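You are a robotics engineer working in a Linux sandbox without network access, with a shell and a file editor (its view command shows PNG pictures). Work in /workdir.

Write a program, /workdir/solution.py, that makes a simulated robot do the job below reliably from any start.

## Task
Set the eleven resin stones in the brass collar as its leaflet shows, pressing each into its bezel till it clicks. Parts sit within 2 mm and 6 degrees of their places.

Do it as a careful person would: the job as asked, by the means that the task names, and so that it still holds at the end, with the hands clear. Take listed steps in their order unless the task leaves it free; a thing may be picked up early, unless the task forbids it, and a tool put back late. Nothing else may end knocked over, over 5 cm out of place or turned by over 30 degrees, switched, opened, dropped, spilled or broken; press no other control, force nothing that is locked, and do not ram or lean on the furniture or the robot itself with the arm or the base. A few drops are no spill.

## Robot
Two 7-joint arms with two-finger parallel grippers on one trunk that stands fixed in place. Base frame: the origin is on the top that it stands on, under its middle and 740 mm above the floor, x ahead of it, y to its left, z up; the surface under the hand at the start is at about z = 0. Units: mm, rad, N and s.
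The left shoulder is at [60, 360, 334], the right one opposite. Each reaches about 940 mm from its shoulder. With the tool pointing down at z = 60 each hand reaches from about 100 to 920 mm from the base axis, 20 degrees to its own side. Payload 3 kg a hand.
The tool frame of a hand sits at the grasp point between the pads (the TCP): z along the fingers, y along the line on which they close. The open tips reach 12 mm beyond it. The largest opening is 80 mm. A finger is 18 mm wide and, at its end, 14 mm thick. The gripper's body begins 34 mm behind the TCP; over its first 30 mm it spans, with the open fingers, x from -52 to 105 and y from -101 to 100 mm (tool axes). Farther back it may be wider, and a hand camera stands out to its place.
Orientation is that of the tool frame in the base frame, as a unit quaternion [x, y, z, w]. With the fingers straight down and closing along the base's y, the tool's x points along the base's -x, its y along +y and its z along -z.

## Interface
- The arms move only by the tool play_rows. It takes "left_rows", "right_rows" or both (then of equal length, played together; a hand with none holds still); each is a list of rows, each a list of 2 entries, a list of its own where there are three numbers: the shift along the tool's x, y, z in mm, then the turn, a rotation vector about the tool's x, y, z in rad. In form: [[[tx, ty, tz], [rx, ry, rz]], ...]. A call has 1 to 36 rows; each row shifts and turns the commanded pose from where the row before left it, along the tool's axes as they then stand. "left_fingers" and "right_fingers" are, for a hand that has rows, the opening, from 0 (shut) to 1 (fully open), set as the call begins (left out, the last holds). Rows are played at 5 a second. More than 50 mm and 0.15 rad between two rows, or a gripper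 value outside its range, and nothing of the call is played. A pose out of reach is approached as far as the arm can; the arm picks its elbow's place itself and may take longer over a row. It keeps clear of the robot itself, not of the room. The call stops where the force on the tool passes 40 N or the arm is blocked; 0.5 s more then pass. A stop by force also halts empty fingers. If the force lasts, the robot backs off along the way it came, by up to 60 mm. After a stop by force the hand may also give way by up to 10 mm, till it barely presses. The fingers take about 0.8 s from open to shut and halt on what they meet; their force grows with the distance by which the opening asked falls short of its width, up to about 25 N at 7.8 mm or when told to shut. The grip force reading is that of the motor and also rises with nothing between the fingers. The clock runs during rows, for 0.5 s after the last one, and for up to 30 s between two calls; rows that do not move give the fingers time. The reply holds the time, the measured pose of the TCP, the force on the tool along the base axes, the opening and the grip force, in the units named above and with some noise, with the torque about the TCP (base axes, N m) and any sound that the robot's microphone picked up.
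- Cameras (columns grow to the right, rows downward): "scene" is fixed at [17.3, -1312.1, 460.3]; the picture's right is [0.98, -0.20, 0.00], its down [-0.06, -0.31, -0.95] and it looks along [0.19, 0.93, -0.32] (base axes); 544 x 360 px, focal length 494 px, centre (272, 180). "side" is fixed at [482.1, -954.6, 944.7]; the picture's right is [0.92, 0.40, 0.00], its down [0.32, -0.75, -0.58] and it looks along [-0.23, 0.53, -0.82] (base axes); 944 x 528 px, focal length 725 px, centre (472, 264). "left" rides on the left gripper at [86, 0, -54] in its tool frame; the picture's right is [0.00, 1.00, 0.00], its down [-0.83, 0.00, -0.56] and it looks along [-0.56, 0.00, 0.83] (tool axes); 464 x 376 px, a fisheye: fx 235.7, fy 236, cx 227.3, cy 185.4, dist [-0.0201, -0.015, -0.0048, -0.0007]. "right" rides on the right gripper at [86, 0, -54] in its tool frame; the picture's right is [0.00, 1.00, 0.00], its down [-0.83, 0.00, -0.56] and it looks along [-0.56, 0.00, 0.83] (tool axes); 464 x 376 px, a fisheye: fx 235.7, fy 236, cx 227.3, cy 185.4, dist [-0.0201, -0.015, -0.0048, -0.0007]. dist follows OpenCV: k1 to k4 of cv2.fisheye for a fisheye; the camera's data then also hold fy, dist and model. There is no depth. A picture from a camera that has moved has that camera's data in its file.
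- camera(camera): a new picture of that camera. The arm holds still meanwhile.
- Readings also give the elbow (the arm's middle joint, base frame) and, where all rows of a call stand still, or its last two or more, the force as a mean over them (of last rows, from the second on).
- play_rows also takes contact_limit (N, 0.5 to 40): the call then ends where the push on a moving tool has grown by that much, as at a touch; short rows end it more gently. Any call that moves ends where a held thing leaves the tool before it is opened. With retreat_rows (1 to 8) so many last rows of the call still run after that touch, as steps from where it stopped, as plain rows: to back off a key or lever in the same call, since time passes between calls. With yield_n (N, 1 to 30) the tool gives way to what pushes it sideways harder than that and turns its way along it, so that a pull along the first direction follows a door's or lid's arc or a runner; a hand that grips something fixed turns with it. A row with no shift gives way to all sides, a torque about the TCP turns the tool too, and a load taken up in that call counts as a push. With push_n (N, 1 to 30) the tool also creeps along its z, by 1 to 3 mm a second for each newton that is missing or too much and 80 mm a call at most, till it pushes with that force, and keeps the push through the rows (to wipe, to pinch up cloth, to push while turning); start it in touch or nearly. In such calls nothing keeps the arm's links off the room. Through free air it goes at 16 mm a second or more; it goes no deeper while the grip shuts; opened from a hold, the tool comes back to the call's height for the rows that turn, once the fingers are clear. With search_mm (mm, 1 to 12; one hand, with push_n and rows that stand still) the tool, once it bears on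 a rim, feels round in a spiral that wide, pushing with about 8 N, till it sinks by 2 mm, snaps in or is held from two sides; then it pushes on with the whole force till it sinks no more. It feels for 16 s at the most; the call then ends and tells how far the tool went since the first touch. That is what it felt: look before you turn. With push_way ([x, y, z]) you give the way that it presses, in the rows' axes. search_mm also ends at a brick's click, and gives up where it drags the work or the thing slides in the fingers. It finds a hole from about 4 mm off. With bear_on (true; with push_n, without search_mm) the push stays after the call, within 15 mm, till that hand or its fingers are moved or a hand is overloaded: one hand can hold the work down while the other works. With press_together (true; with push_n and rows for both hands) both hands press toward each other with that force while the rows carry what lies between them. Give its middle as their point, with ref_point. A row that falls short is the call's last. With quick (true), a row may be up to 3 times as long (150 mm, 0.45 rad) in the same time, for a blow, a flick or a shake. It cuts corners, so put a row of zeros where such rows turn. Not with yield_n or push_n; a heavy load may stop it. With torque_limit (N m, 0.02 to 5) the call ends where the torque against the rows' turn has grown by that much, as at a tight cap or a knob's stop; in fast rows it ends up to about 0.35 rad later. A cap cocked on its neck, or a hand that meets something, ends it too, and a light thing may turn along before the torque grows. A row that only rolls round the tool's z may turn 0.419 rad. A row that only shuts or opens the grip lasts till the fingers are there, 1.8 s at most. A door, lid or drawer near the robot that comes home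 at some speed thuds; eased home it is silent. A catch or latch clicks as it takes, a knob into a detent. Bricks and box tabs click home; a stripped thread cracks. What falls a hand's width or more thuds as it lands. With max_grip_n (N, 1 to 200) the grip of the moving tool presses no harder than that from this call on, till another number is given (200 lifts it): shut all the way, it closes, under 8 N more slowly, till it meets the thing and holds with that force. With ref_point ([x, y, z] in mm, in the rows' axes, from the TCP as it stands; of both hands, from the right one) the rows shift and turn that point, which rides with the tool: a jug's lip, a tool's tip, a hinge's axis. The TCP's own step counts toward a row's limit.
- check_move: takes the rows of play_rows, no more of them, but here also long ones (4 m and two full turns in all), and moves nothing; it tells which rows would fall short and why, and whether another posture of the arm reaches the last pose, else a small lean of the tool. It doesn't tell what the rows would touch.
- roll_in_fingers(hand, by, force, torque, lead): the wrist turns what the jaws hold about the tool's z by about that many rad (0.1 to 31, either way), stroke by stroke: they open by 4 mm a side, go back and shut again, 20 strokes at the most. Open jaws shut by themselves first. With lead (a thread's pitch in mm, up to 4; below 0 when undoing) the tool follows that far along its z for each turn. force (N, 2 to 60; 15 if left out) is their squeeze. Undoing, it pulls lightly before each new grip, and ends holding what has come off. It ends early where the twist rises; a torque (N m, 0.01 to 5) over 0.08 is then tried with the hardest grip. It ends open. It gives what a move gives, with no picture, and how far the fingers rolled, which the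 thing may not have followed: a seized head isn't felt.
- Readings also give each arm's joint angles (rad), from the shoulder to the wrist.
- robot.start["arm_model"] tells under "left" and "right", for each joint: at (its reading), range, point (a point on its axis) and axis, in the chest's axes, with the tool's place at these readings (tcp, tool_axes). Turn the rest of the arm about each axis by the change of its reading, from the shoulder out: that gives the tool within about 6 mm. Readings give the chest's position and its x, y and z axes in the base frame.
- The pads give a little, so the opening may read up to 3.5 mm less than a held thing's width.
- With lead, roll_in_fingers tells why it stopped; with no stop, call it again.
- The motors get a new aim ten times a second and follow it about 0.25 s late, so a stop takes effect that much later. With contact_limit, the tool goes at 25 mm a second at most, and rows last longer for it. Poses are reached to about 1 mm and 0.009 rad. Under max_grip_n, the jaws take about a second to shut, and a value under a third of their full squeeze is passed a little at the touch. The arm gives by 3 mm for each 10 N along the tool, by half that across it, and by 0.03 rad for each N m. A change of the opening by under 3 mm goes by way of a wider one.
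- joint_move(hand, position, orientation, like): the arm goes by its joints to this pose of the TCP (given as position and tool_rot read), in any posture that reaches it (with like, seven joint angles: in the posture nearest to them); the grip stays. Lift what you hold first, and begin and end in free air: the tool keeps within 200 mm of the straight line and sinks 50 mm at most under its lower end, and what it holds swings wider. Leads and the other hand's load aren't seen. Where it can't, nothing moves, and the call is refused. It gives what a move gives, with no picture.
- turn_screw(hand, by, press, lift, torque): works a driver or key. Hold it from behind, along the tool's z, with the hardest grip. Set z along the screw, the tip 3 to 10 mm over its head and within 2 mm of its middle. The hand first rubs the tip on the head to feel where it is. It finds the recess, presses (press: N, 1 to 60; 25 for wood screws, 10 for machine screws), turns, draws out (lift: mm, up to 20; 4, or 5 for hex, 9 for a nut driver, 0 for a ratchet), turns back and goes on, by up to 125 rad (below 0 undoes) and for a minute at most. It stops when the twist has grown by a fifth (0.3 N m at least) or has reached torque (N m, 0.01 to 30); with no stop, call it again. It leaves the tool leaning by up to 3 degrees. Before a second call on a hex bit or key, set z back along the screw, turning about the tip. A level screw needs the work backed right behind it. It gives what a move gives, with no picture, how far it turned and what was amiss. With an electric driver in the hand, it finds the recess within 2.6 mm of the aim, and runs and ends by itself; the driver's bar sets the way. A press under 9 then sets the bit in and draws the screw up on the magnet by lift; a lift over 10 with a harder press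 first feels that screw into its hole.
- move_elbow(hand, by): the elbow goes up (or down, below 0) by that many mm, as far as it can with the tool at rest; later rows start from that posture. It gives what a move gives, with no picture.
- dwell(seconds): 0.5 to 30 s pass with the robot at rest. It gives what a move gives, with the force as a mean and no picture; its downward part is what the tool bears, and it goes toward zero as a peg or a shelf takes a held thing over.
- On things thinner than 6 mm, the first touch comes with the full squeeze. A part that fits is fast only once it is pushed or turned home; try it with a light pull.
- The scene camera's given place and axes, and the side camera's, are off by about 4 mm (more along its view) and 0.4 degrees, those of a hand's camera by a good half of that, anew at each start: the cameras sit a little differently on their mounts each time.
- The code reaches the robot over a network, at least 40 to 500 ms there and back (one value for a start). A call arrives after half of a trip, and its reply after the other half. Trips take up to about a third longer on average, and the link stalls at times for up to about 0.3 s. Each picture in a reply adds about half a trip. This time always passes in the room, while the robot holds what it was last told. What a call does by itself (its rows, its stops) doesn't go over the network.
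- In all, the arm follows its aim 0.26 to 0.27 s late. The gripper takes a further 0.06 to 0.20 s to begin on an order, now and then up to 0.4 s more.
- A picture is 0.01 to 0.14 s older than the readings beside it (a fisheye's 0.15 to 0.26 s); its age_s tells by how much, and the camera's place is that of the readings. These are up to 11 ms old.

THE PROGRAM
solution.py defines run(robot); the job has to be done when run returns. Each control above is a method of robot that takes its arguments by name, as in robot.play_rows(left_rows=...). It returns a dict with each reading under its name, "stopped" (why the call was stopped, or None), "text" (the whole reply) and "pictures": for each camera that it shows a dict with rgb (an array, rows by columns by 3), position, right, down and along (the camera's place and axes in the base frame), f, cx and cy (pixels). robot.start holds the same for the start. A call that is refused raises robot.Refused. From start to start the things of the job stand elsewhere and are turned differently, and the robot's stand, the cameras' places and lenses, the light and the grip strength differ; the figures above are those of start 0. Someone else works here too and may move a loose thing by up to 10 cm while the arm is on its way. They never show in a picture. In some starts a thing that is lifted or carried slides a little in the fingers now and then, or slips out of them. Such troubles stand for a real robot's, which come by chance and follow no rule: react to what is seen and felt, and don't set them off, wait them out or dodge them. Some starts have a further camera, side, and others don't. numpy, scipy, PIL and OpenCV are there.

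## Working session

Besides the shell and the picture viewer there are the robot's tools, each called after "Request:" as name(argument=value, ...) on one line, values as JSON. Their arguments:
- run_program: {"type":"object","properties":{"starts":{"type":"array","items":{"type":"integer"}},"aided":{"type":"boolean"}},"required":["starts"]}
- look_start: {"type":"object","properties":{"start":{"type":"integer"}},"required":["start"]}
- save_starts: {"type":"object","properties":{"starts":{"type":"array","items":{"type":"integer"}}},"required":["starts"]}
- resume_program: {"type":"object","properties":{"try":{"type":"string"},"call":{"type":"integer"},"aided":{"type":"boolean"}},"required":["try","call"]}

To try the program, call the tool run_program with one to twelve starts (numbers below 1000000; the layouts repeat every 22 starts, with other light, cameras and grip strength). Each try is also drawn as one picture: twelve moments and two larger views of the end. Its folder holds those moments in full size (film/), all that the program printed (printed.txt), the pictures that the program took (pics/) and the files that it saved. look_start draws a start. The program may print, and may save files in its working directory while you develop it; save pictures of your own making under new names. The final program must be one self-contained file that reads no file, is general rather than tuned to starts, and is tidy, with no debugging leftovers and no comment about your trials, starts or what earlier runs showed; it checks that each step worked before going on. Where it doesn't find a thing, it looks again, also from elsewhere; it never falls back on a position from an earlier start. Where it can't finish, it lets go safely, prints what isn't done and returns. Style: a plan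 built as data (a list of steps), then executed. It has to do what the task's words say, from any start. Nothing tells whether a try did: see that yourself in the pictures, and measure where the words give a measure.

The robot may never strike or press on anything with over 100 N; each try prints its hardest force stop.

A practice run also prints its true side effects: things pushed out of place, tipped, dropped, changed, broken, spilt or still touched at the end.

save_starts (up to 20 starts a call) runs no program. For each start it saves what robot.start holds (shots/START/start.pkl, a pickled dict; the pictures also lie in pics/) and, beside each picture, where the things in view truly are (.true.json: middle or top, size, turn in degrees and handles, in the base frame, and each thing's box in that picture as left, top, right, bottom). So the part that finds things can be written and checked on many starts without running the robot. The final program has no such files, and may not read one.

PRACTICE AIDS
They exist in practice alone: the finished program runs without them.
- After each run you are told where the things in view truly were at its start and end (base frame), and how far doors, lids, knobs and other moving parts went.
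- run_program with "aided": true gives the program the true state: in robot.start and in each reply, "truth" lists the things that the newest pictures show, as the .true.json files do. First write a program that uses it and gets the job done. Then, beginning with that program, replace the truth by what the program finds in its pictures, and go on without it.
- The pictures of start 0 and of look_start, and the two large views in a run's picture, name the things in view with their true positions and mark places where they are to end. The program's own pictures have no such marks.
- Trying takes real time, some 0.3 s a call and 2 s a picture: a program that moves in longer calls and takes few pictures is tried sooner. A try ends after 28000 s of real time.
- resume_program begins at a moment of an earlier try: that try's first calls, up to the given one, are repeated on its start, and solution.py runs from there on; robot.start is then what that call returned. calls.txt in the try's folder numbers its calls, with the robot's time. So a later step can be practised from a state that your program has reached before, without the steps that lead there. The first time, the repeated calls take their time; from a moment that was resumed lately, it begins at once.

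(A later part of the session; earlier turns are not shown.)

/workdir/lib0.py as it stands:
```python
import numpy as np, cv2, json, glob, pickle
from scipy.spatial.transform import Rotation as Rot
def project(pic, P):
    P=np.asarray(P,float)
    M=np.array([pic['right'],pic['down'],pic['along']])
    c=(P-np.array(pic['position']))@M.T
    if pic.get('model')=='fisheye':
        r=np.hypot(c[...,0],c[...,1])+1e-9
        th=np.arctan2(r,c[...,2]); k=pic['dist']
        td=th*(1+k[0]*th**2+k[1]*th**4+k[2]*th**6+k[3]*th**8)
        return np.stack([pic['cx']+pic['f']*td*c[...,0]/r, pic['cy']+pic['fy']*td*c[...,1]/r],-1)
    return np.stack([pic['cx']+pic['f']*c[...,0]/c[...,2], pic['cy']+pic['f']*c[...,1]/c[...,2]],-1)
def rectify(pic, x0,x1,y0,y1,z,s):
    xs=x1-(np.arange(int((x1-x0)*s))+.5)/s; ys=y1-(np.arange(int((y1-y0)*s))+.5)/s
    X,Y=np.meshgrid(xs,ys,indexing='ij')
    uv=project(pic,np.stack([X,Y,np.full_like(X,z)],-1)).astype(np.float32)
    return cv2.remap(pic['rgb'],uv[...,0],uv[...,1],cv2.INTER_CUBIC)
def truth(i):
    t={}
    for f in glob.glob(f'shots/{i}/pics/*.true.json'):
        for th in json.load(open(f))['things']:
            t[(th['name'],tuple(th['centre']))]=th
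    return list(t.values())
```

```bash
cd /workdir && ls && wc -l src/* && cat src/a_parts.py
```

```text
ba.py
ba2.py
ba3.pkl
ba3.py
col.py
crops.py
exp.py
geo.py
lib0.py
montage.py
pics
rm.py
rm2.py
rm3.py
runs
shots
solution.py
src
st.py
st2.py
start0
tp.py
tv.py
v
xcore.py
  252 src/a_parts.py
  231 src/b_vision.py
  182 src/c_plan.py
  665 total
"""Set the eleven resin stones in the brass collar, in the order of its leaflet.

The right arm does the work and its hand camera does the looking. Lengths are in mm and angles
in degrees. A pose of the tool is (x, y, z, yaw, pitch, roll): all angles zero is fingers down,
closing along y, and pitch tilts the fingertips towards the side that carries the camera.
"""
import itertools
from dataclasses import dataclass, replace

import cv2
import numpy as np
from scipy.ndimage import gaussian_filter1d, map_coordinates
from scipy.optimize import least_squares
from scipy.spatial.transform import Rotation


class Setback(Exception):
    """A step did not go as intended."""


def wrap(angle, period=360.0):
    return (angle + period / 2) % period - period / 2


def heading(yaw):
    return np.array([np.cos(np.radians(yaw)), np.sin(np.radians(yaw)), 0.0])


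def spin(yaw):
    return np.array([heading(yaw), heading(yaw + 90), UP]).T


def unit(vectors):
    return vectors / np.linalg.norm(vectors, axis=-1, keepdims=True)


def at_height(points, z):
    return np.c_[points[:, :2], np.broadcast_to(z, len(points))]


UP = np.array([0.0, 0.0, 1.0])


# The stones and the collar ------------------------------------------------------------------

WALL = 8.0          # height of a stone's upright side


@dataclass(frozen=True)
class Cut:
    """A kind of stone: half sizes a and b along its own x and y, no sides if it is domed."""
    name: str
    sides: int
    a: float
    b: float
    height: float
    hues: tuple         # the range of its hue
    saturation: float   # the least saturation
    tint: tuple         # weights of red, green and blue that set it off from other things

    @property
    def period(self):
        """The turn that leaves the outline as it was, or None for a round stone."""
        return 360 / self.sides if self.sides else 180 if self.a != self.b else None

    def outline(self):
        if self.sides:
            turns = (np.arange(self.sides) + 0.5) * 360 / self.sides
            return np.array([heading(t) for t in turns]) * self.a / np.cos(np.pi / self.sides)
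        return np.array([heading(t) for t in range(0, 360, 12)]) * [self.a, self.b, 0]

    def layers(self):
        """(scale of the outline, height) from the foot to the top."""
        if self.sides:
            return [(1, 0), (1, WALL), (0.75, (WALL + self.height) / 2), (0.5, self.height)]
        dome = [(np.cos(t), WALL + (self.height - WALL) * np.sin(t)) for t in (0, 0.4, 0.8, 1.3)]
        return [(1, 0)] + dome

    def corners(self):
        outline = self.outline()
        return np.vstack([at_height(outline * scale, z) for scale, z in self.layers()])

    def width(self, yaw):
        """Width between fingers whose tool is turned by yaw against the stone."""
        return 2 * (self.outline() @ heading(yaw + 90)).max()

    def rim(self, outside, count=30):
        """Points that far outside the outline, and the outward normals there."""
        if self.sides:
            reach = self.a * np.tan(np.pi / self.sides) * np.linspace(-0.7, 0.7, count // self.sides)
            turns = np.repeat(np.arange(self.sides) * 360 / self.sides, len(reach))
            normals = np.array([heading(t) for t in turns])
            points = self.a * normals + np.tile(reach, self.sides)[:, None] * np.cross(UP, normals)
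        else:
            points = self.outline()
            normals = unit(points / [self.a ** 2, self.b ** 2, 1])
        return points + outside * normals, normals


TEAL = Cut("teal", 0, 15.0, 11.0, 13.0, (160, 200), 0.25, (-1.0, 0.5, 0.5))
ORANGE = Cut("orange", 4, 9.0, 9.0, 12.0, (14, 32), 0.42, (1.0, -1.4, 0.4))
PURPLE = Cut("purple", 0, 11.5, 8.0, 13.0, (246, 310), 0.22, (0.4, -1.0, 0.6))
RED = Cut("red", 0, 8.0, 8.0, 13.0, (-25, 14), 0.35, (1.0, -1.2, 0.2))
BLUE = Cut("blue", 0, 10.5, 10.5, 13.0, (204, 244), 0.33, (-0.5, -0.5, 1.0))
GREEN = Cut("green", 6, 10.4, 10.4, 12.0, (90, 156), 0.24, (-0.6, 1.0, -0.4))
CUTS = (TEAL, ORANGE, PURPLE, RED, BLUE, GREEN)


@dataclass(eq=False)
class Stone:
    cut: Cut
    foot: np.ndarray    # middle of its underside
    yaw: float
    match: float = 1.0  # how well its picture fits the cut, 0 to 1

    def corners(self):
        return self.cut.corners() @ spin(self.yaw).T + self.foot


@dataclass(frozen=True)
class Bezel:
    cut: Cut
    x: float
    y: float

    def __str__(self):
        return ("middle " if self.y == 0 else "left " if self.y > 0 else "right ") + self.cut.name


# The collar's own frame: origin under the teal bezel at table height, x towards the clasp.
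BEZELS = [Bezel(TEAL, 0.0, 0.0)] + [
    Bezel(cut, x, side * y)
    for cut, x, y in ((ORANGE, 10.15, 36.75), (PURPLE, 31.9, 65.65), (RED, 62.4, 81.8),
                      (BLUE, -32.1, 21.35), (GREEN, -10.8, 64.8))
    for side in (1, -1)]
BOARD_TOP, SEAT, PLATE_TOP, RIM_TOP, PIN_TOP = 19.0, 23.0, 23.6, 26.3, 31.0
BOARD = (-66.0, 179.0, 123.0)                       # from x, to x, half width
OUTER_EDGE = (48.5, 100.9, 106.7)                   # ellipses: middle x, half length, half width
INNER_EDGE = (89.7, 70.0, 69.3)
PLATE_END = 81.0
NECK = np.array([92.0, 0.0, BOARD_TOP])             # bare board inside the collar
PINS = ((-55.0, 0.0), (-11.0, 88.7), (56.0, 107.7), (82.0, 88.0), (168.0, 0.0))
LEAFLET_FOOT, LEAFLET_SLOPE, LEAFLET_TOP = 187.0, 1.6, 270.0
BENCH_HALF_WIDTH, CLUTTER_TOP = 338.0, 55.0         # other people's things stand beyond the bench


def in_ellipse(x, y, ellipse, grow=0.0):
    middle, length, width = ellipse
    return np.hypot((x - middle) / (length + grow), y / (width + grow)) < 1


def on_plate(x, y):
    return in_ellipse(x, y, OUTER_EDGE) & ~in_ellipse(x, y, INNER_EDGE) & (x < PLATE_END)


def on_board(x, y):
    return (x > BOARD[0]) & (x < BOARD[1]) & (np.abs(y) < BOARD[2])


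def rim_lines():
    """Points along the tops of all the bezels' rims, and the normals there."""
    rims = [b.cut.rim(1.3 if b.cut.sides else 1.1) for b in BEZELS]
    points = np.vstack([rim + [b.x, b.y, RIM_TOP] for b, (rim, _) in zip(BEZELS, rims)])
    return points, np.vstack([normals for _, normals in rims])


def plate_lines():
    """Points along the two edges of the brass plate, and the normals that point off it."""
    points, normals = [], []
    for (middle, length, width), extent, sign in ((OUTER_EDGE, 103, 1), (INNER_EDGE, 74, -1)):
        ring = np.array([heading(180 + t) for t in np.linspace(-extent, extent, 60)])
        points.append(ring * [length, width, 0] + [middle, 0, PLATE_TOP])
        normals.append(sign * unit(ring * [width, length, 0]))
    return np.vstack(points), np.vstack(normals)


RIM_LINES, PLATE_LINES = rim_lines(), plate_lines()


@dataclass(frozen=True)
class Collar:
    origin: np.ndarray
    yaw: float

    def to_base(self, points):
        return np.asarray(points) @ spin(self.yaw).T + self.origin

    def to_own(self, points):
        return (np.asarray(points) - self.origin) @ spin(self.yaw)

    def shifted(self, x, y, yaw):
        return Collar(self.origin + [x, y, 0], self.yaw + yaw)

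    def seated(self, bezel):
        return Stone(bezel.cut, self.to_base([bezel.x, bezel.y, SEAT]), self.yaw)

    def floor(self, point):
        """Height of what a stone would lie on at that place."""
        x, y, _ = self.to_own(point)
        return self.origin[2] + (RIM_TOP - 1 if on_plate(x, y) else BOARD_TOP * on_board(x, y))


# The hand -----------------------------------------------------------------------------------

TIP, PAD, FINGER, FULL_OPENING = 12.0, 9.0, 14.0, 80.0
LENS = np.array([86.0, 0.0, -54.0])


def axes_of(pose):
    return Rotation.from_euler("ZXY", [pose[3], pose[5], pose[4] + 180], degrees=True).as_matrix()


def pose_of(position, quaternion):
    yaw, roll, pitch = Rotation.from_quat(quaternion).as_euler("ZXY", degrees=True)
    return np.r_[position, yaw, wrap(pitch - 180), roll]


def moved(pose, shift):
    return pose + np.r_[shift, 0, 0, 0]


def holding_at(point, in_tool, yaw, pitch, roll=0.0):
    """The pose with these angles that puts a point of the tool at a point of the room."""
    pose = np.r_[point, yaw, pitch, roll]
    return moved(pose, -axes_of(pose) @ in_tool)


def shell(low, high, spacing):
    """Points over the faces of a box."""
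    lines = [np.linspace(a, b, int(np.ceil((b - a) / spacing)) + 1) for a, b in zip(low, high)]
    points = np.array(list(itertools.product(*lines)))
    return points[((points == low) | (points == high)).any(axis=1)]


def finger_points():
    """One shut finger: a straight tip, then a shank that slants outwards."""
    points = shell((-PAD, 0, -34), (PAD, FINGER, TIP), 4.6)
    points[:, 1] += np.clip(-6 - points[:, 2], 0, 20)
    return points


FINGER_POINTS = finger_points()
BODY_POINTS = np.vstack([
    shell((-20, -101, -46), (20, 101, -34), 9), shell((-31, -101, -90), (31, 101, -46), 14),
    shell((-52, -17, -82), (-31, 17, -47), 9), shell((-50, -50, -260), (50, 50, -110), 50)])
CAMERA_POINTS = np.array([(x, y, z) for x, z in ((111, -66), (96, -49), (90, -84), (76, -69))
                          for y in (-12.5, 0, 12.5)])


def fingers(opening):
    left = FINGER_POINTS + [0, opening / 2, 0]
    return left, left * [1, -1, 1]
```

```bash
cd /workdir && cat src/b_vision.py
```

```text
# Looking ------------------------------------------------------------------------------------

class Shot:
    """A picture of the hand camera, with its colours balanced on the white body of the hand."""

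    def __init__(self, picture, pose, opening, mount):
        self.data = picture
        left, _, right = np.linalg.svd(np.array([picture[k] for k in ("right", "down", "along")]).T)
        self.given_axes = left @ right
        self.remount(mount)
        rgb = picture["rgb"].astype(np.float32)
        rows, columns = rgb.shape[:2]
        white = np.median(rgb[-20:, columns // 3:-columns // 3].reshape(-1, 3), axis=0) + 1
        self.rgb = rgb * np.clip(white.mean() / white, 0.9, 1.1).astype(np.float32)
        smooth = cv2.GaussianBlur(self.rgb, (0, 0), 0.7)
        self.hue = wrap(cv2.cvtColor(smooth, cv2.COLOR_RGB2HSV)[..., 0] - 150) + 150
        self.saturation = np.ptp(smooth, axis=2) / (smooth.max(axis=2) + 8)
        self.free = self.unhidden(pose, opening)

    def remount(self, mount):
        """Correct the camera's place by a shift and a rotation vector in its own axes."""
        self.origin = np.array(self.data["position"]) + self.given_axes @ mount[:3]
        self.axes = self.given_axes @ Rotation.from_rotvec(mount[3:], degrees=True).as_matrix()

    def bent(self, angle):
        return angle * np.polyval(np.r_[self.data["dist"][::-1], 1], angle ** 2)

    def project(self, points):
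        local = (points - self.origin) @ self.axes
        radius = np.hypot(local[..., 0], local[..., 1]) + 1e-9
        scale = self.bent(np.minimum(np.arctan2(radius, local[..., 2]), 1.4)) / radius
        data = self.data
        return local[..., :2] * scale[..., None] * [data["f"], data["fy"]] + [data["cx"], data["cy"]]

    def locate(self, pixel, z):
        """The point at height z that shows at this pixel."""
        data = self.data
        offset = (pixel - [data["cx"], data["cy"]]) / [data["f"], data["fy"]]
        radius, angles = np.hypot(*offset) + 1e-9, np.linspace(0, 1.4, 400)
        angle = np.interp(radius, self.bent(angles), angles)
        ray = self.axes @ np.r_[offset / radius * np.sin(angle), np.cos(angle)]
        return self.origin + ray * (z - self.origin[2]) / min(ray[2], -0.05)

    def unhidden(self, pose, opening):
        """Mask of the pixels that show the room, not the hand or the lens's black border."""
        mask = np.zeros(self.hue.shape, np.uint8)
        cv2.circle(mask, (int(self.data["cx"]), int(self.data["cy"])), int(0.97 * self.data["f"]), 1, -1)
        for part in (*fingers(opening), shell((-31, -101, -60), (31, 101, -34), 20)):
            pixels = self.project(part @ axes_of(pose).T + pose[:3])
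            cv2.fillConvexPoly(mask, cv2.convexHull(pixels.astype(np.int32)), 0)
        return cv2.erode(mask, np.ones((9, 9), np.uint8), borderValue=0)

    def shows(self, pixels):
        return self.sample(self.free, pixels, order=0) > 0

    @staticmethod
    def sample(image, pixels, order=1):
        return map_coordinates(image, [pixels[..., 1], pixels[..., 0]], order=order)

    def profiles(self, image, pixels, normals, reach):
        """The image's values along lines through the pixels, and the distances along them."""
        steps = np.arange(-reach, reach + 0.1, 0.25)
        return self.sample(image, pixels[:, None] + steps[:, None] * normals[:, None]), steps


def half_level(profiles):
    """Where each profile falls from its first level to its last, in pixels from its middle."""
    first, last = profiles[:, :3].mean(axis=1), profiles[:, -3:].mean(axis=1)
    share = np.clip((profiles - last[:, None]) / (first - last + 1e-6)[:, None], 0, 1)
    return (share.sum(axis=1) - profiles.shape[1] / 2) * 0.25, first, last


def spot_collar(shot):
    """A rough place of the collar from the shape of its brass plate, or None."""
    cell, half = 3.0, 42
    cells = np.arange(-170, 171) * cell
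    x, y = np.meshgrid(cells + shot.origin[0], cells + shot.origin[1], indexing="ij")
    pixels = shot.project(np.dstack([x, y, np.full_like(x, PLATE_TOP)]))
    hue, saturation = shot.sample(shot.hue, pixels, 0), shot.sample(shot.saturation, pixels)
    brass = (hue > 38) & (hue < 62) & (saturation > 0.42)
    bright = shot.sample(shot.rgb[..., 0], pixels)
    dark = (saturation < 0.25) & (bright < 100) & shot.shows(pixels)
    evidence = (brass * 1.0 - dark).astype(np.float32)
    u, v = np.meshgrid(*[np.arange(-half, half + 1) * cell] * 2, indexing="ij")
    best = (0.45, None)
    for yaw in range(-180, 180, 4):
        own = np.dstack([u, v, 0 * u]) @ spin(yaw) + [OUTER_EDGE[0], 0, 0]
        plate = on_plate(own[..., 0], own[..., 1])
        ground = in_ellipse(own[..., 0], own[..., 1], OUTER_EDGE, 14) & ~plate
        pattern = (plate / plate.sum() - ground / ground.sum()).astype(np.float32) / 2
        scores = cv2.matchTemplate(evidence, pattern, cv2.TM_CCORR)
        i, j = np.unravel_index(scores.argmax(), scores.shape)
        if scores[i, j] > best[0]:
            middle = np.array([x[i + half, 0], y[0, j + half], 0])
            best = (scores[i, j], Collar(middle - OUTER_EDGE[0] * heading(yaw), yaw))
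    return best[1]


def trace_collar(shot, collar, reach):
    """Find the collar's lines within reach (pixels) of where they should be.

    Returns the points of the collar that were seen, their pixels and the lines' normals there.
    """
    found = []
    for lines in (RIM_LINES, PLATE_LINES):
        own, outward = lines
        points = collar.to_base(own)
        pixels = shot.project(points)
        along = shot.project(collar.to_base(own + 0.1 * np.cross(UP, outward))) - pixels
        normals = unit(along[:, ::-1] * [-1, 1])
        if lines is RIM_LINES:
            values, steps = shot.profiles(1 - shot.saturation, pixels, normals, reach + 2)
            base = np.maximum(values[:, :3].mean(axis=1), values[:, -3:].mean(axis=1))
            rise = values.max(axis=1) - base
            weights = np.clip(values - (base + 0.35 * rise)[:, None], 0, None)
            offsets = weights @ steps / (weights.sum(axis=1) + 1e-9)
            good = (base < 0.65) & (rise > 0.1)
        else:
            offsets, brass, board = half_level(shot.profiles(shot.rgb[..., 0], pixels, normals, reach + 2)[0])
            side_hidden = ((shot.origin - points) * (outward @ spin(collar.yaw).T)).sum(axis=1) < 10
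            good = (brass > 1.5 * board) & side_hidden
        good &= shot.shows(pixels)
        found.append((own[good], (pixels + offsets[:, None] * normals)[good], normals[good]))
    return [np.vstack(part) for part in zip(*found)]


def fit_collar(shots, collar, reaches, mount=None):
    """Refine the collar's place and, if one is given, the camera's mount.

    Returns both, and the number of traced points in each picture that agree with the fit.
    """
    def apply(change):
        if mount is not None:
            for shot in shots:
                shot.remount(mount + change[3:])
        return collar.shifted(*change[:3])

    def misses(change):
        trial = apply(change)
        parts = [((shot.project(trial.to_base(own)) - pixels) * normals).sum(axis=1)
                 for shot, (own, pixels, normals) in zip(shots, traces)]
        return np.concatenate(parts + [0.1 * change])

    change = np.zeros(3 if mount is None else 9)
    for reach in reaches:
        traces = [trace_collar(shot, apply(change), reach) for shot in shots]
        change = least_squares(misses, change, loss="soft_l1", f_scale=0.3).x
    agreeing = (np.abs(misses(change)[:-len(change)]) < 0.7).sum() / len(shots)
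    return apply(change), None if mount is None else mount + change[3:], agreeing


def silhouette(pixels, count=48):
    """Points spread round the hull of the pixels, as weights of them, and their normals."""
    hull = cv2.convexHull(pixels.astype(np.float32), returnPoints=False).ravel()
    sides = pixels[np.roll(hull, -1)] - pixels[hull]
    ends = np.r_[0, np.cumsum(np.linalg.norm(sides, axis=1))]
    place = np.interp((np.arange(count) + 0.5) / count * ends[-1], ends, np.arange(len(ends)))
    side, weights = place.astype(int), np.zeros((count, len(pixels)))
    weights[np.arange(count), hull[side]] = 1 - place % 1
    weights[np.arange(count), np.roll(hull, -1)[side]] += place % 1
    return weights, unit(sides[side, ::-1] * [1, -1])


def fit_stone(shot, stone, reaches=(3, 2, 2)):
    """Refine a stone's place and turn on its outline in the picture; its height is kept."""
    corners = stone.cut.corners()
    tint = shot.rgb @ np.array(stone.cut.tint, np.float32)
    brightness = shot.rgb.sum(axis=2) + 15

    def pixels_at(change):
        return shot.project(corners @ spin(stone.yaw + change[2]).T + stone.foot + [*change[:2], 0])

    def misses(change):
        gaps = ((weights @ pixels_at(change) - edges) * normals).sum(axis=1) + change[3]
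        return np.r_[gaps[sharp], change * [0.01, 0.01, 0.02, 0.3]]

    change = np.zeros(4)
    for reach in reaches:
        weights, normals = silhouette(pixels_at(change))
        expected = weights @ pixels_at(change) + change[3] * normals
        values, steps = shot.profiles(tint, expected, normals, reach + 2.5)
        share = values / shot.profiles(brightness, expected, normals, reach + 2.5)[0].clip(15)
        fall = -gaussian_filter1d(share, 3, axis=1, order=1)[:, 10:-10]
        steepest = fall.argmax(axis=1) + 10
        window = np.take_along_axis(values, steepest[:, None] + np.arange(-9, 10), axis=1)
        edges = expected + (steps[steepest] + half_level(window)[0])[:, None] * normals
        sharp = fall.max(axis=1) > 0.004
        change = least_squares(misses, change, loss="cauchy", f_scale=0.4).x
    match = (np.abs(misses(change)[:-4]) < 0.8).sum() / len(sharp)
    return Stone(stone.cut, stone.foot + [*change[:2], 0], stone.yaw + change[2], match)


def patches(shot, cut):
    """The hulls of the picture's patches of that stone's colour."""
    mask = (shot.hue > cut.hues[0]) & (shot.hue < cut.hues[1]) & (shot.saturation > cut.saturation)
    mask = cv2.morphologyEx(mask.astype(np.uint8), cv2.MORPH_OPEN, np.ones((3, 3), np.uint8))
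    mask = cv2.morphologyEx(mask, cv2.MORPH_CLOSE, np.ones((3, 3), np.uint8))
    contours, _ = cv2.findContours(mask, cv2.RETR_EXTERNAL, cv2.CHAIN_APPROX_NONE)
    return [cv2.convexHull(c)[:, 0].astype(np.float32) for c in contours if cv2.contourArea(c) > 15]


def stone_from_patch(shot, cut, hull, floor):
    """The stone, lying at that height, that would give this patch; None if the size is wrong."""
    moments = cv2.moments(hull)
    middle = np.array([moments["m10"], moments["m01"]]) / moments["m00"]
    foot = shot.locate(middle, floor + 5.5) - 5.5 * UP
    ways = np.array([heading(t)[:2] for t in range(0, 360, 10)]).T
    guesses = [Stone(cut, foot, yaw) for yaw in np.arange(0, cut.period or 1, 7.5)]

    def unlikeness(stone):
        excess = (shot.project(stone.corners()) @ ways).max(axis=0) - (hull @ ways).max(axis=0)
        return np.std(excess + np.roll(excess, 18))

    guess = min(guesses, key=unlikeness)
    area = cv2.contourArea(cv2.convexHull(shot.project(guess.corners()).astype(np.float32)))
    return fit_stone(shot, guess) if 0.4 < moments["m00"] / area < 1.6 else None


def find_stones(shot, collar):
    """The stones on and round the board that this picture shows."""
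    stones = []
    for cut in CUTS:
        for hull in patches(shot, cut):
            middle = hull.mean(axis=0)
            floor = collar.floor(shot.locate(middle, collar.origin[2] + BOARD_TOP + 6))
            x, y, _ = collar.to_own(shot.locate(middle, floor + 6))
            if -280 < x < LEAFLET_FOOT + 15 and abs(y) < BENCH_HALF_WIDTH + 35:
                stones.append(stone_from_patch(shot, cut, hull, floor))
    return [stone for stone in stones if stone and stone.match > 0.4]
```

```bash
cd /workdir && cat src/c_plan.py; cat tp.py; cat xcore.py
```

```text
# Room for the hand --------------------------------------------------------------------------

SHOULDER = np.array([60.0, -360.0, 334.0])
LEAST_SPAN = 216.0                                  # shoulder to wrist with the elbow fully bent
COLUMNS = (((66.0, -354.0), 99.0), ((0.0, 0.0), 80.0))      # keep-outs: arm's foot, camera pole
FINGER_LEEWAY = 8.0                                 # the fingers may come this much closer to them
MARGINS = (4, 2, 1, 0)
GRIP_HEIGHT = 3.8                                   # of the pads' lower corner over a stone's foot
CARRY_HEIGHT = 50.0                                 # of the fingertips on their way


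def bearing_of(point):
    return np.degrees(np.arctan2(point[1] - SHOULDER[1], point[0] - SHOULDER[0]))


def twist_of(pose):
    """The tool's yaw against the direction in which the arm points."""
    return wrap(pose[3] - bearing_of(pose))


def wrist_span(position, axes):
    """Distance from the shoulder to the wrist joint, with the elbow up."""
    along = axes[:, 2]
    flange = position - 207 * along - SHOULDER
    wrist = flange - 88 * heading(bearing_of(position))
    for _ in range(4):
        span, way = np.linalg.norm(wrist), unit(wrist)
        bend = np.arccos(np.clip((span ** 2 + 393 ** 2 - 327 ** 2) / (2 * 393 * span), -1, 1)) + 0.21
        forearm = way * np.cos(bend) - unit(UP - way * way[2]) * np.sin(bend)
        wrist = flange - 88 * unit(forearm - along * (forearm @ along))
    return np.linalg.norm(wrist)


class Terrain:
    """A height map, in the collar's frame, of all that the hand has to keep clear of."""
    CORNER, SIZE = np.array([-330, -520]), (760, 1040)

    def __init__(self, collar, stones):
        self.collar = collar
        x, y = np.meshgrid(*[c + np.arange(n) for c, n in zip(self.CORNER, self.SIZE)], indexing="ij", sparse=True)
        heights = np.zeros(self.SIZE, np.float32)
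        heights[(np.abs(x - 133) < 14) & (np.abs(y) < 148)] = 7             # the board's brackets
        heights[on_board(x, y)] = BOARD_TOP
        heights[in_ellipse(x, y, INNER_EDGE, 9) & ~in_ellipse(x, y, INNER_EDGE)] = PLATE_TOP
        heights[on_plate(x, y)] = RIM_TOP
        for pin_x, pin_y in PINS:
            heights[np.hypot(x - pin_x, np.abs(y) - pin_y) < 2.6] = PIN_TOP
        heights = np.maximum(heights, CLUTTER_TOP * (np.abs(y) > BENCH_HALF_WIDTH))
        heights = np.maximum(heights, np.minimum((x - LEAFLET_FOOT) * LEAFLET_SLOPE, LEAFLET_TOP))
        heights = heights.astype(np.float32)
        for stone in stones:
            for scale, z in stone.cut.layers()[1:]:
                layer = collar.to_own(scale * stone.cut.outline() @ spin(stone.yaw).T + stone.foot)
                cells = np.round(layer[:, 1::-1] - self.CORNER[::-1]).astype(np.int32)
                cv2.fillConvexPoly(heights, cells, float(layer[0, 2] + min(z + 1.5, stone.cut.height)))
        self.grown = {m: cv2.dilate(heights, cv2.getStructuringElement(cv2.MORPH_ELLIPSE, (2 * m + 1,) * 2))
                      for m in (*MARGINS, 7)}

    def gap(self, points, margin):
        """Least height of the points over the map, with everything on it widened by margin."""
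        own = self.collar.to_own(points)
        cells = np.clip(np.round(own[:, :2] - self.CORNER).astype(int), 0, np.subtract(self.SIZE, 1))
        return (own[:, 2] - self.grown[margin][cells[:, 0], cells[:, 1]]).min()

    def admits(self, pose, opening, margin, load=None):
        """Whether the arm can put the hand there, with a load (points in the tool's frame)."""
        axes = axes_of(pose)
        if abs(twist_of(pose)) > 108 or wrist_span(pose[:3], axes) < LEAST_SPAN:
            return False
        tips = np.vstack(fingers(opening)) @ axes.T + pose[:3]
        body = np.vstack([BODY_POINTS, CAMERA_POINTS]) @ axes.T + pose[:3]
        for centre, radius in COLUMNS:
            for points, least in ((body, radius), (tips, radius - FINGER_LEEWAY)):
                if np.linalg.norm(points[:, :2] - centre, axis=1).min() < least + margin / 2:
                    return False
        return (self.gap(tips, margin) > 0.3 and self.gap(body, 7 if margin > 1 else 4) > 1.5 + margin
                and (load is None or self.gap(load @ axes.T + pose[:3], margin // 2) > -0.6))


@dataclass(frozen=True)
class Grip:
    """How the hand meets a stone."""
    turn: float             # the tool's yaw against the stone's
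    pitch: float
    roll: float = 0.0
    aside: float = 0.0      # the stone lies this far off the middle, and the closing sweeps it in
    lean: float = 1.0       # the hand comes and goes along its own axis (1) or upright (0)
    play: float = 4.0       # between each open finger and the stone
    height: float = GRIP_HEIGHT

    def width(self, stone):
        return stone.cut.width(self.turn)

    def opening(self, stone):
        return self.width(stone) + 2 * (abs(self.aside) + self.play)

    def pose(self, stone):
        """The pads' lower corners go just behind the middle of the stone's side."""
        yaw, sense = stone.yaw + self.turn, -1 if self.pitch < 0 else 1
        lead = sense * min(PAD, 0.7 / np.tan(np.radians(abs(self.pitch) + 0.1)))
        corner = stone.foot + self.height * UP + lead * heading(yaw)
        return holding_at(corner, [-sense * PAD, self.aside, TIP], yaw, self.pitch, self.roll)

    def load(self, stone):
        """The stone's foot and shoulder in the tool's frame, once it is held."""
        pose = replace(self, aside=0.0).pose(stone)
        return (stone.corners()[:2 * len(stone.cut.outline())] - pose[:3]) @ axes_of(pose)

    def raised(self, stone, rise):
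        slant = self.lean * np.tan(np.radians(self.pitch)) * heading(stone.yaw + self.turn)
        return moved(self.pose(stone), rise * (UP + slant))

    def hover(self, stone, collar):
        rise = collar.origin[2] + CARRY_HEIGHT - stone.foot[2] - self.height
        return self.raised(stone, max(rise, 20))

    def fits(self, stone, terrain, margin, lowest=0.0):
        """Whether there is room on the whole way down, with open fingers and with the stone."""
        top = self.hover(stone, terrain.collar)[2] - self.pose(stone)[2]
        rises = [lowest] + [r for r in (4, 9, 15, 22, 31) if lowest < r < top] + [top]
        poses = [self.raised(stone, rise) for rise in rises]
        opening, width, load = self.opening(stone), self.width(stone), self.load(stone)
        return (all(terrain.admits(pose, opening, margin) for pose in poses)
                and terrain.admits(poses[0], (opening + width) / 2, margin)
                and all(terrain.admits(pose, width, margin, load if rise > 3 else None)
                        for pose, rise in zip(poses, rises)))


def square_turns(cut):
    """The tool's yaws against a stone at which the pads lie flat on its sides."""
    if cut.period is None:
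        return np.arange(-180.0, 180.0, 10.0)
    return wrap(np.arange(0, 360, cut.period) + (90 if cut.sides else 0))


def awkwardness(grip, stone, margin):
    twist = twist_of(grip.pose(stone))
    return (abs(grip.pitch - 25) / 5 + (twist / 45) ** 2 + abs(grip.roll) / 3 + abs(grip.aside) / 4
            + (1 - grip.lean) + {4: 0, 2: 2, 1: 5, 0: 12}[margin])


def ranked(grips, stone, terrain, margins, extra=lambda grip: 0, lowest=0.0):
    """The grips that fit, the handiest and roomiest first."""
    near = [g for g in grips if abs(wrap(stone.yaw + g.turn - bearing_of(stone.foot))) < 110]
    options = [(awkwardness(g, stone, m) + extra(g), g, m) for g in near for m in margins]
    given = set()
    for _, grip, margin in sorted(options, key=lambda option: option[0]):
        if grip not in given and grip.fits(stone, terrain, margin, lowest):
            given.add(grip)
            yield grip


def setting_grips(target, terrain, pitch):
    """Ways to bring a stone, held at that pitch, down into its bezel."""
    grips = [Grip(turn, pitch, lean=0.0, play=1.5) for turn in square_turns(target.cut)]
    return ranked(grips, target, terrain, MARGINS, lowest=1.5)


def direct_grips(stone, target, terrain):
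    """Pairs of a grip that takes the stone up and one that sets it."""
    setting = {}
    grips = [Grip(turn, pitch, lean=lean) for turn in square_turns(stone.cut)
             for pitch in (25, 30, 20, 35, 15) for lean in (1.0, 0.0)]
    for grip in ranked(grips, stone, terrain, (4, 2)):
        if grip.pitch not in setting:
            setting[grip.pitch] = next(setting_grips(target, terrain, grip.pitch), None)
        if setting[grip.pitch]:
            yield grip, setting[grip.pitch]


def rough_grips(stone, terrain):
    """Any grips that get the stone off an awkward place."""
    cut = stone.cut
    skews = [0] if cut.period is None else [0, -10, 10] if cut.sides else np.arange(-80, 100, 10)
    grips = {}
    for turn, skew, pitch, lean, aside in itertools.product(
            square_turns(cut), skews, (-15, 0, 10, 20, 25, 30, 35, 40, 44, 48), (1.0, 0.0), (0, -1, 1, -2, 2)):
        reach = (FULL_OPENING - cut.width(turn + skew)) / 2 - 3
        grips[Grip(turn + skew, pitch, 0.0, aside * reach / 2, lean, 3.0, 2.5)] = abs(skew) / 8
    return ranked(grips, stone, terrain, (4, 2, 1), extra=grips.get)
import pickle,glob,time,sys,collections
from lib0 import truth
exec(open('src/a_parts.py').read()+open('src/c_plan.py').read())
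np.set_printoptions(suppress=True,linewidth=200)
def layout(i):
    S={}
    for t in truth(i):
        if t['name'].endswith('stone'):
            cut=[c for c in CUTS if c.name in t['name']][0]
            S[tuple(t['centre'])]=Stone(cut,np.r_[t['centre'][:2],0],t['yaw']+(90 if cut.name in('teal','purple','green') else 0))
    return Collar(np.array([301,-190 if i in(3,4,18,19,20) else -390,0.]),0),list(S.values())
def sg(g,s): return f"a{twist_of(g.pose(s)):.0f} p{g.pitch} r{g.roll:.0f} s{g.aside:.0f} l{g.lean:.0f} sk{wrap(g.turn-square_turns(s.cut)[0],s.cut.period or 10):.0f}"
if __name__=='__main__':
  for yc in (0,3):
    c,S=layout(yc)
    for k,b in enumerate(BEZELS):
        T=Terrain(c,[c.seated(q) for q in BEZELS[:k]]); t=c.seated(b); out=[]
        for p in (15,20,25,30,35):
            g=next(setting_grips(t,T,p),None); out.append('-' if g is None else f"{g.turn:.0f}/{max(m for m in MARGINS if g.fits(t,T,m,1.5))}")
        print(b,out,end='; ')
    print()
  for i in range(22):
    c,S=layout(i); out=[]; t0=time.time()
    for s in S:
        k=[n for n,b in enumerate(BEZELS) if b.cut is s.cut][-1]
        T=Terrain(c,[q for q in S if q is not s]+[c.seated(q) for q in BEZELS[:k]])
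        if next(direct_grips(s,c.seated(BEZELS[k]),T),None): continue
        T=Terrain(c,[q for q in S if q is not s]); g=next(rough_grips(s,T),None)
        out.append(f"{s.cut.name[:2]}({s.foot[0]:.0f},{s.foot[1]:.0f}) "+(sg(g,s)+f" m{max(m for m in MARGINS if g.fits(s,T,m))}" if g else 'NONE'))
    print(i,'%.0fs'%(time.time()-t0),' | '.join(out),flush=True)
import numpy as np, pickle, time, re
from scipy.spatial.transform import Rotation as Rot

def down(yaw=0.0, pitch=0.0, roll=0.0):
    return (Rot.from_euler('z', yaw, degrees=True)*Rot.from_quat([0,1,0,0])*Rot.from_euler('y', pitch, degrees=True)*Rot.from_euler('z', roll, degrees=True))
Z=[[0,0,0],[0,0,0]]
class X:
    def __init__(s, robot):
        s.robot=robot; s.st=dict(robot.start); s.log=[]; s.pics=[]
        s.cmd={h:(np.array(s.st[h+'_position']), Rot.from_quat(s.st[h+'_tool_rot'])) for h in ('left','right')}
    def note(s,h,r,tag):
        s.st.update(r); p,R=s.cmd[h]
        e=np.array(r[h+'_position'])-p
        s.log.append(dict(tag=tag,cmd=(p,R.as_quat()),**{k:v for k,v in r.items() if k!='pictures'}))
        extra=[l for l in r['text'].split('\n') if not re.match(r'(left_|right_|chest|clock|right joints|left joints|stops so far|hardest press)',l)]
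        if tag: print(tag,'t',r['clock'],'p',r[h+'_position'],'err',np.round(e,1),np.round(np.degrees((Rot.from_quat(r[h+'_tool_rot'])*R.inv()).as_rotvec()),1),'F',r[h+'_wrist_force'],'gap',r[h+'_finger_gap'],r[h+'_grip_force'],[e.replace('; the commanded pose','|')[:110] for e in extra] or '')
    def rows(s,h,p,R,step=40):
        p0,R0=s.cmd[h]; p=np.array(p,float)
        rv=(R0.inv()*R).as_rotvec()
        n=int(max(1,np.ceil(np.linalg.norm(p-p0)/step),np.ceil(np.linalg.norm(rv)/0.13)))
        rows=[];Rc=R0
        for i in range(n):
            rows.append([list(Rc.inv().apply((p-p0)/n)),list(rv/n)]); Rc=Rc*Rot.from_rotvec(rv/n)
        return rows
    def go(s,p,R=None,h='right',step=40,rest=1,tag='go',**kw):
        R=R if R is not None else s.cmd[h][1]
        r=s.robot.play_rows(**{h+'_rows':s.rows(h,p,R,step)+[Z]*rest},**kw)
        s.cmd[h]=(np.array(p,float),R); s.note(h,r,tag)
        if r['stopped'] and 'measured one' in r['stopped']: s.sync(h)
        return r
    def pos(s,h='right'): return np.array(s.st[h+'_position'])
    def exact(s,p,R=None,n=3,tag='ex',**kw):
        s.go(p,R,tag=None,**kw)
        for i in range(n):
            e=np.array(p)-s.pos()
            if np.abs(e).max()<.35: break
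            s.go(s.cmd['right'][0]+e,tag=None)
        print(tag,i,np.round(s.pos()-p,1),np.round(s.cmd['right'][0]-p,1))
    def hold(s,n=1,h='right',tag='hold',**kw):
        r=s.robot.play_rows(**{h+'_rows':[Z]*n},**kw); s.note(h,r,tag); return r
    def sync(s,h='right'):
        s.cmd[h]=(np.array(s.st[h+'_position']), Rot.from_quat(s.st[h+'_tool_rot']))
    def pic(s,c='right',tag=''):
        r=s.robot.camera(camera=c); p=dict(r['pictures'][c]); p['tag']=tag; p['truth']=r.get('truth')
        if c in s.cmd: p['tcp']=s.st[c+'_position']; p['quat']=s.st[c+'_tool_rot']; p['gap']=s.st[c+'_finger_gap']
        s.pics.append(p); return p
    def save(s): pickle.dump((s.log,s.pics),open('log.pkl','wb'))
    def park(s):
        p=s.cmd['left'][0]
        s.go([p[0],p[1]+30,400],h='left',tag=None); s.go([570,260,420],h='left',tag=None)
```

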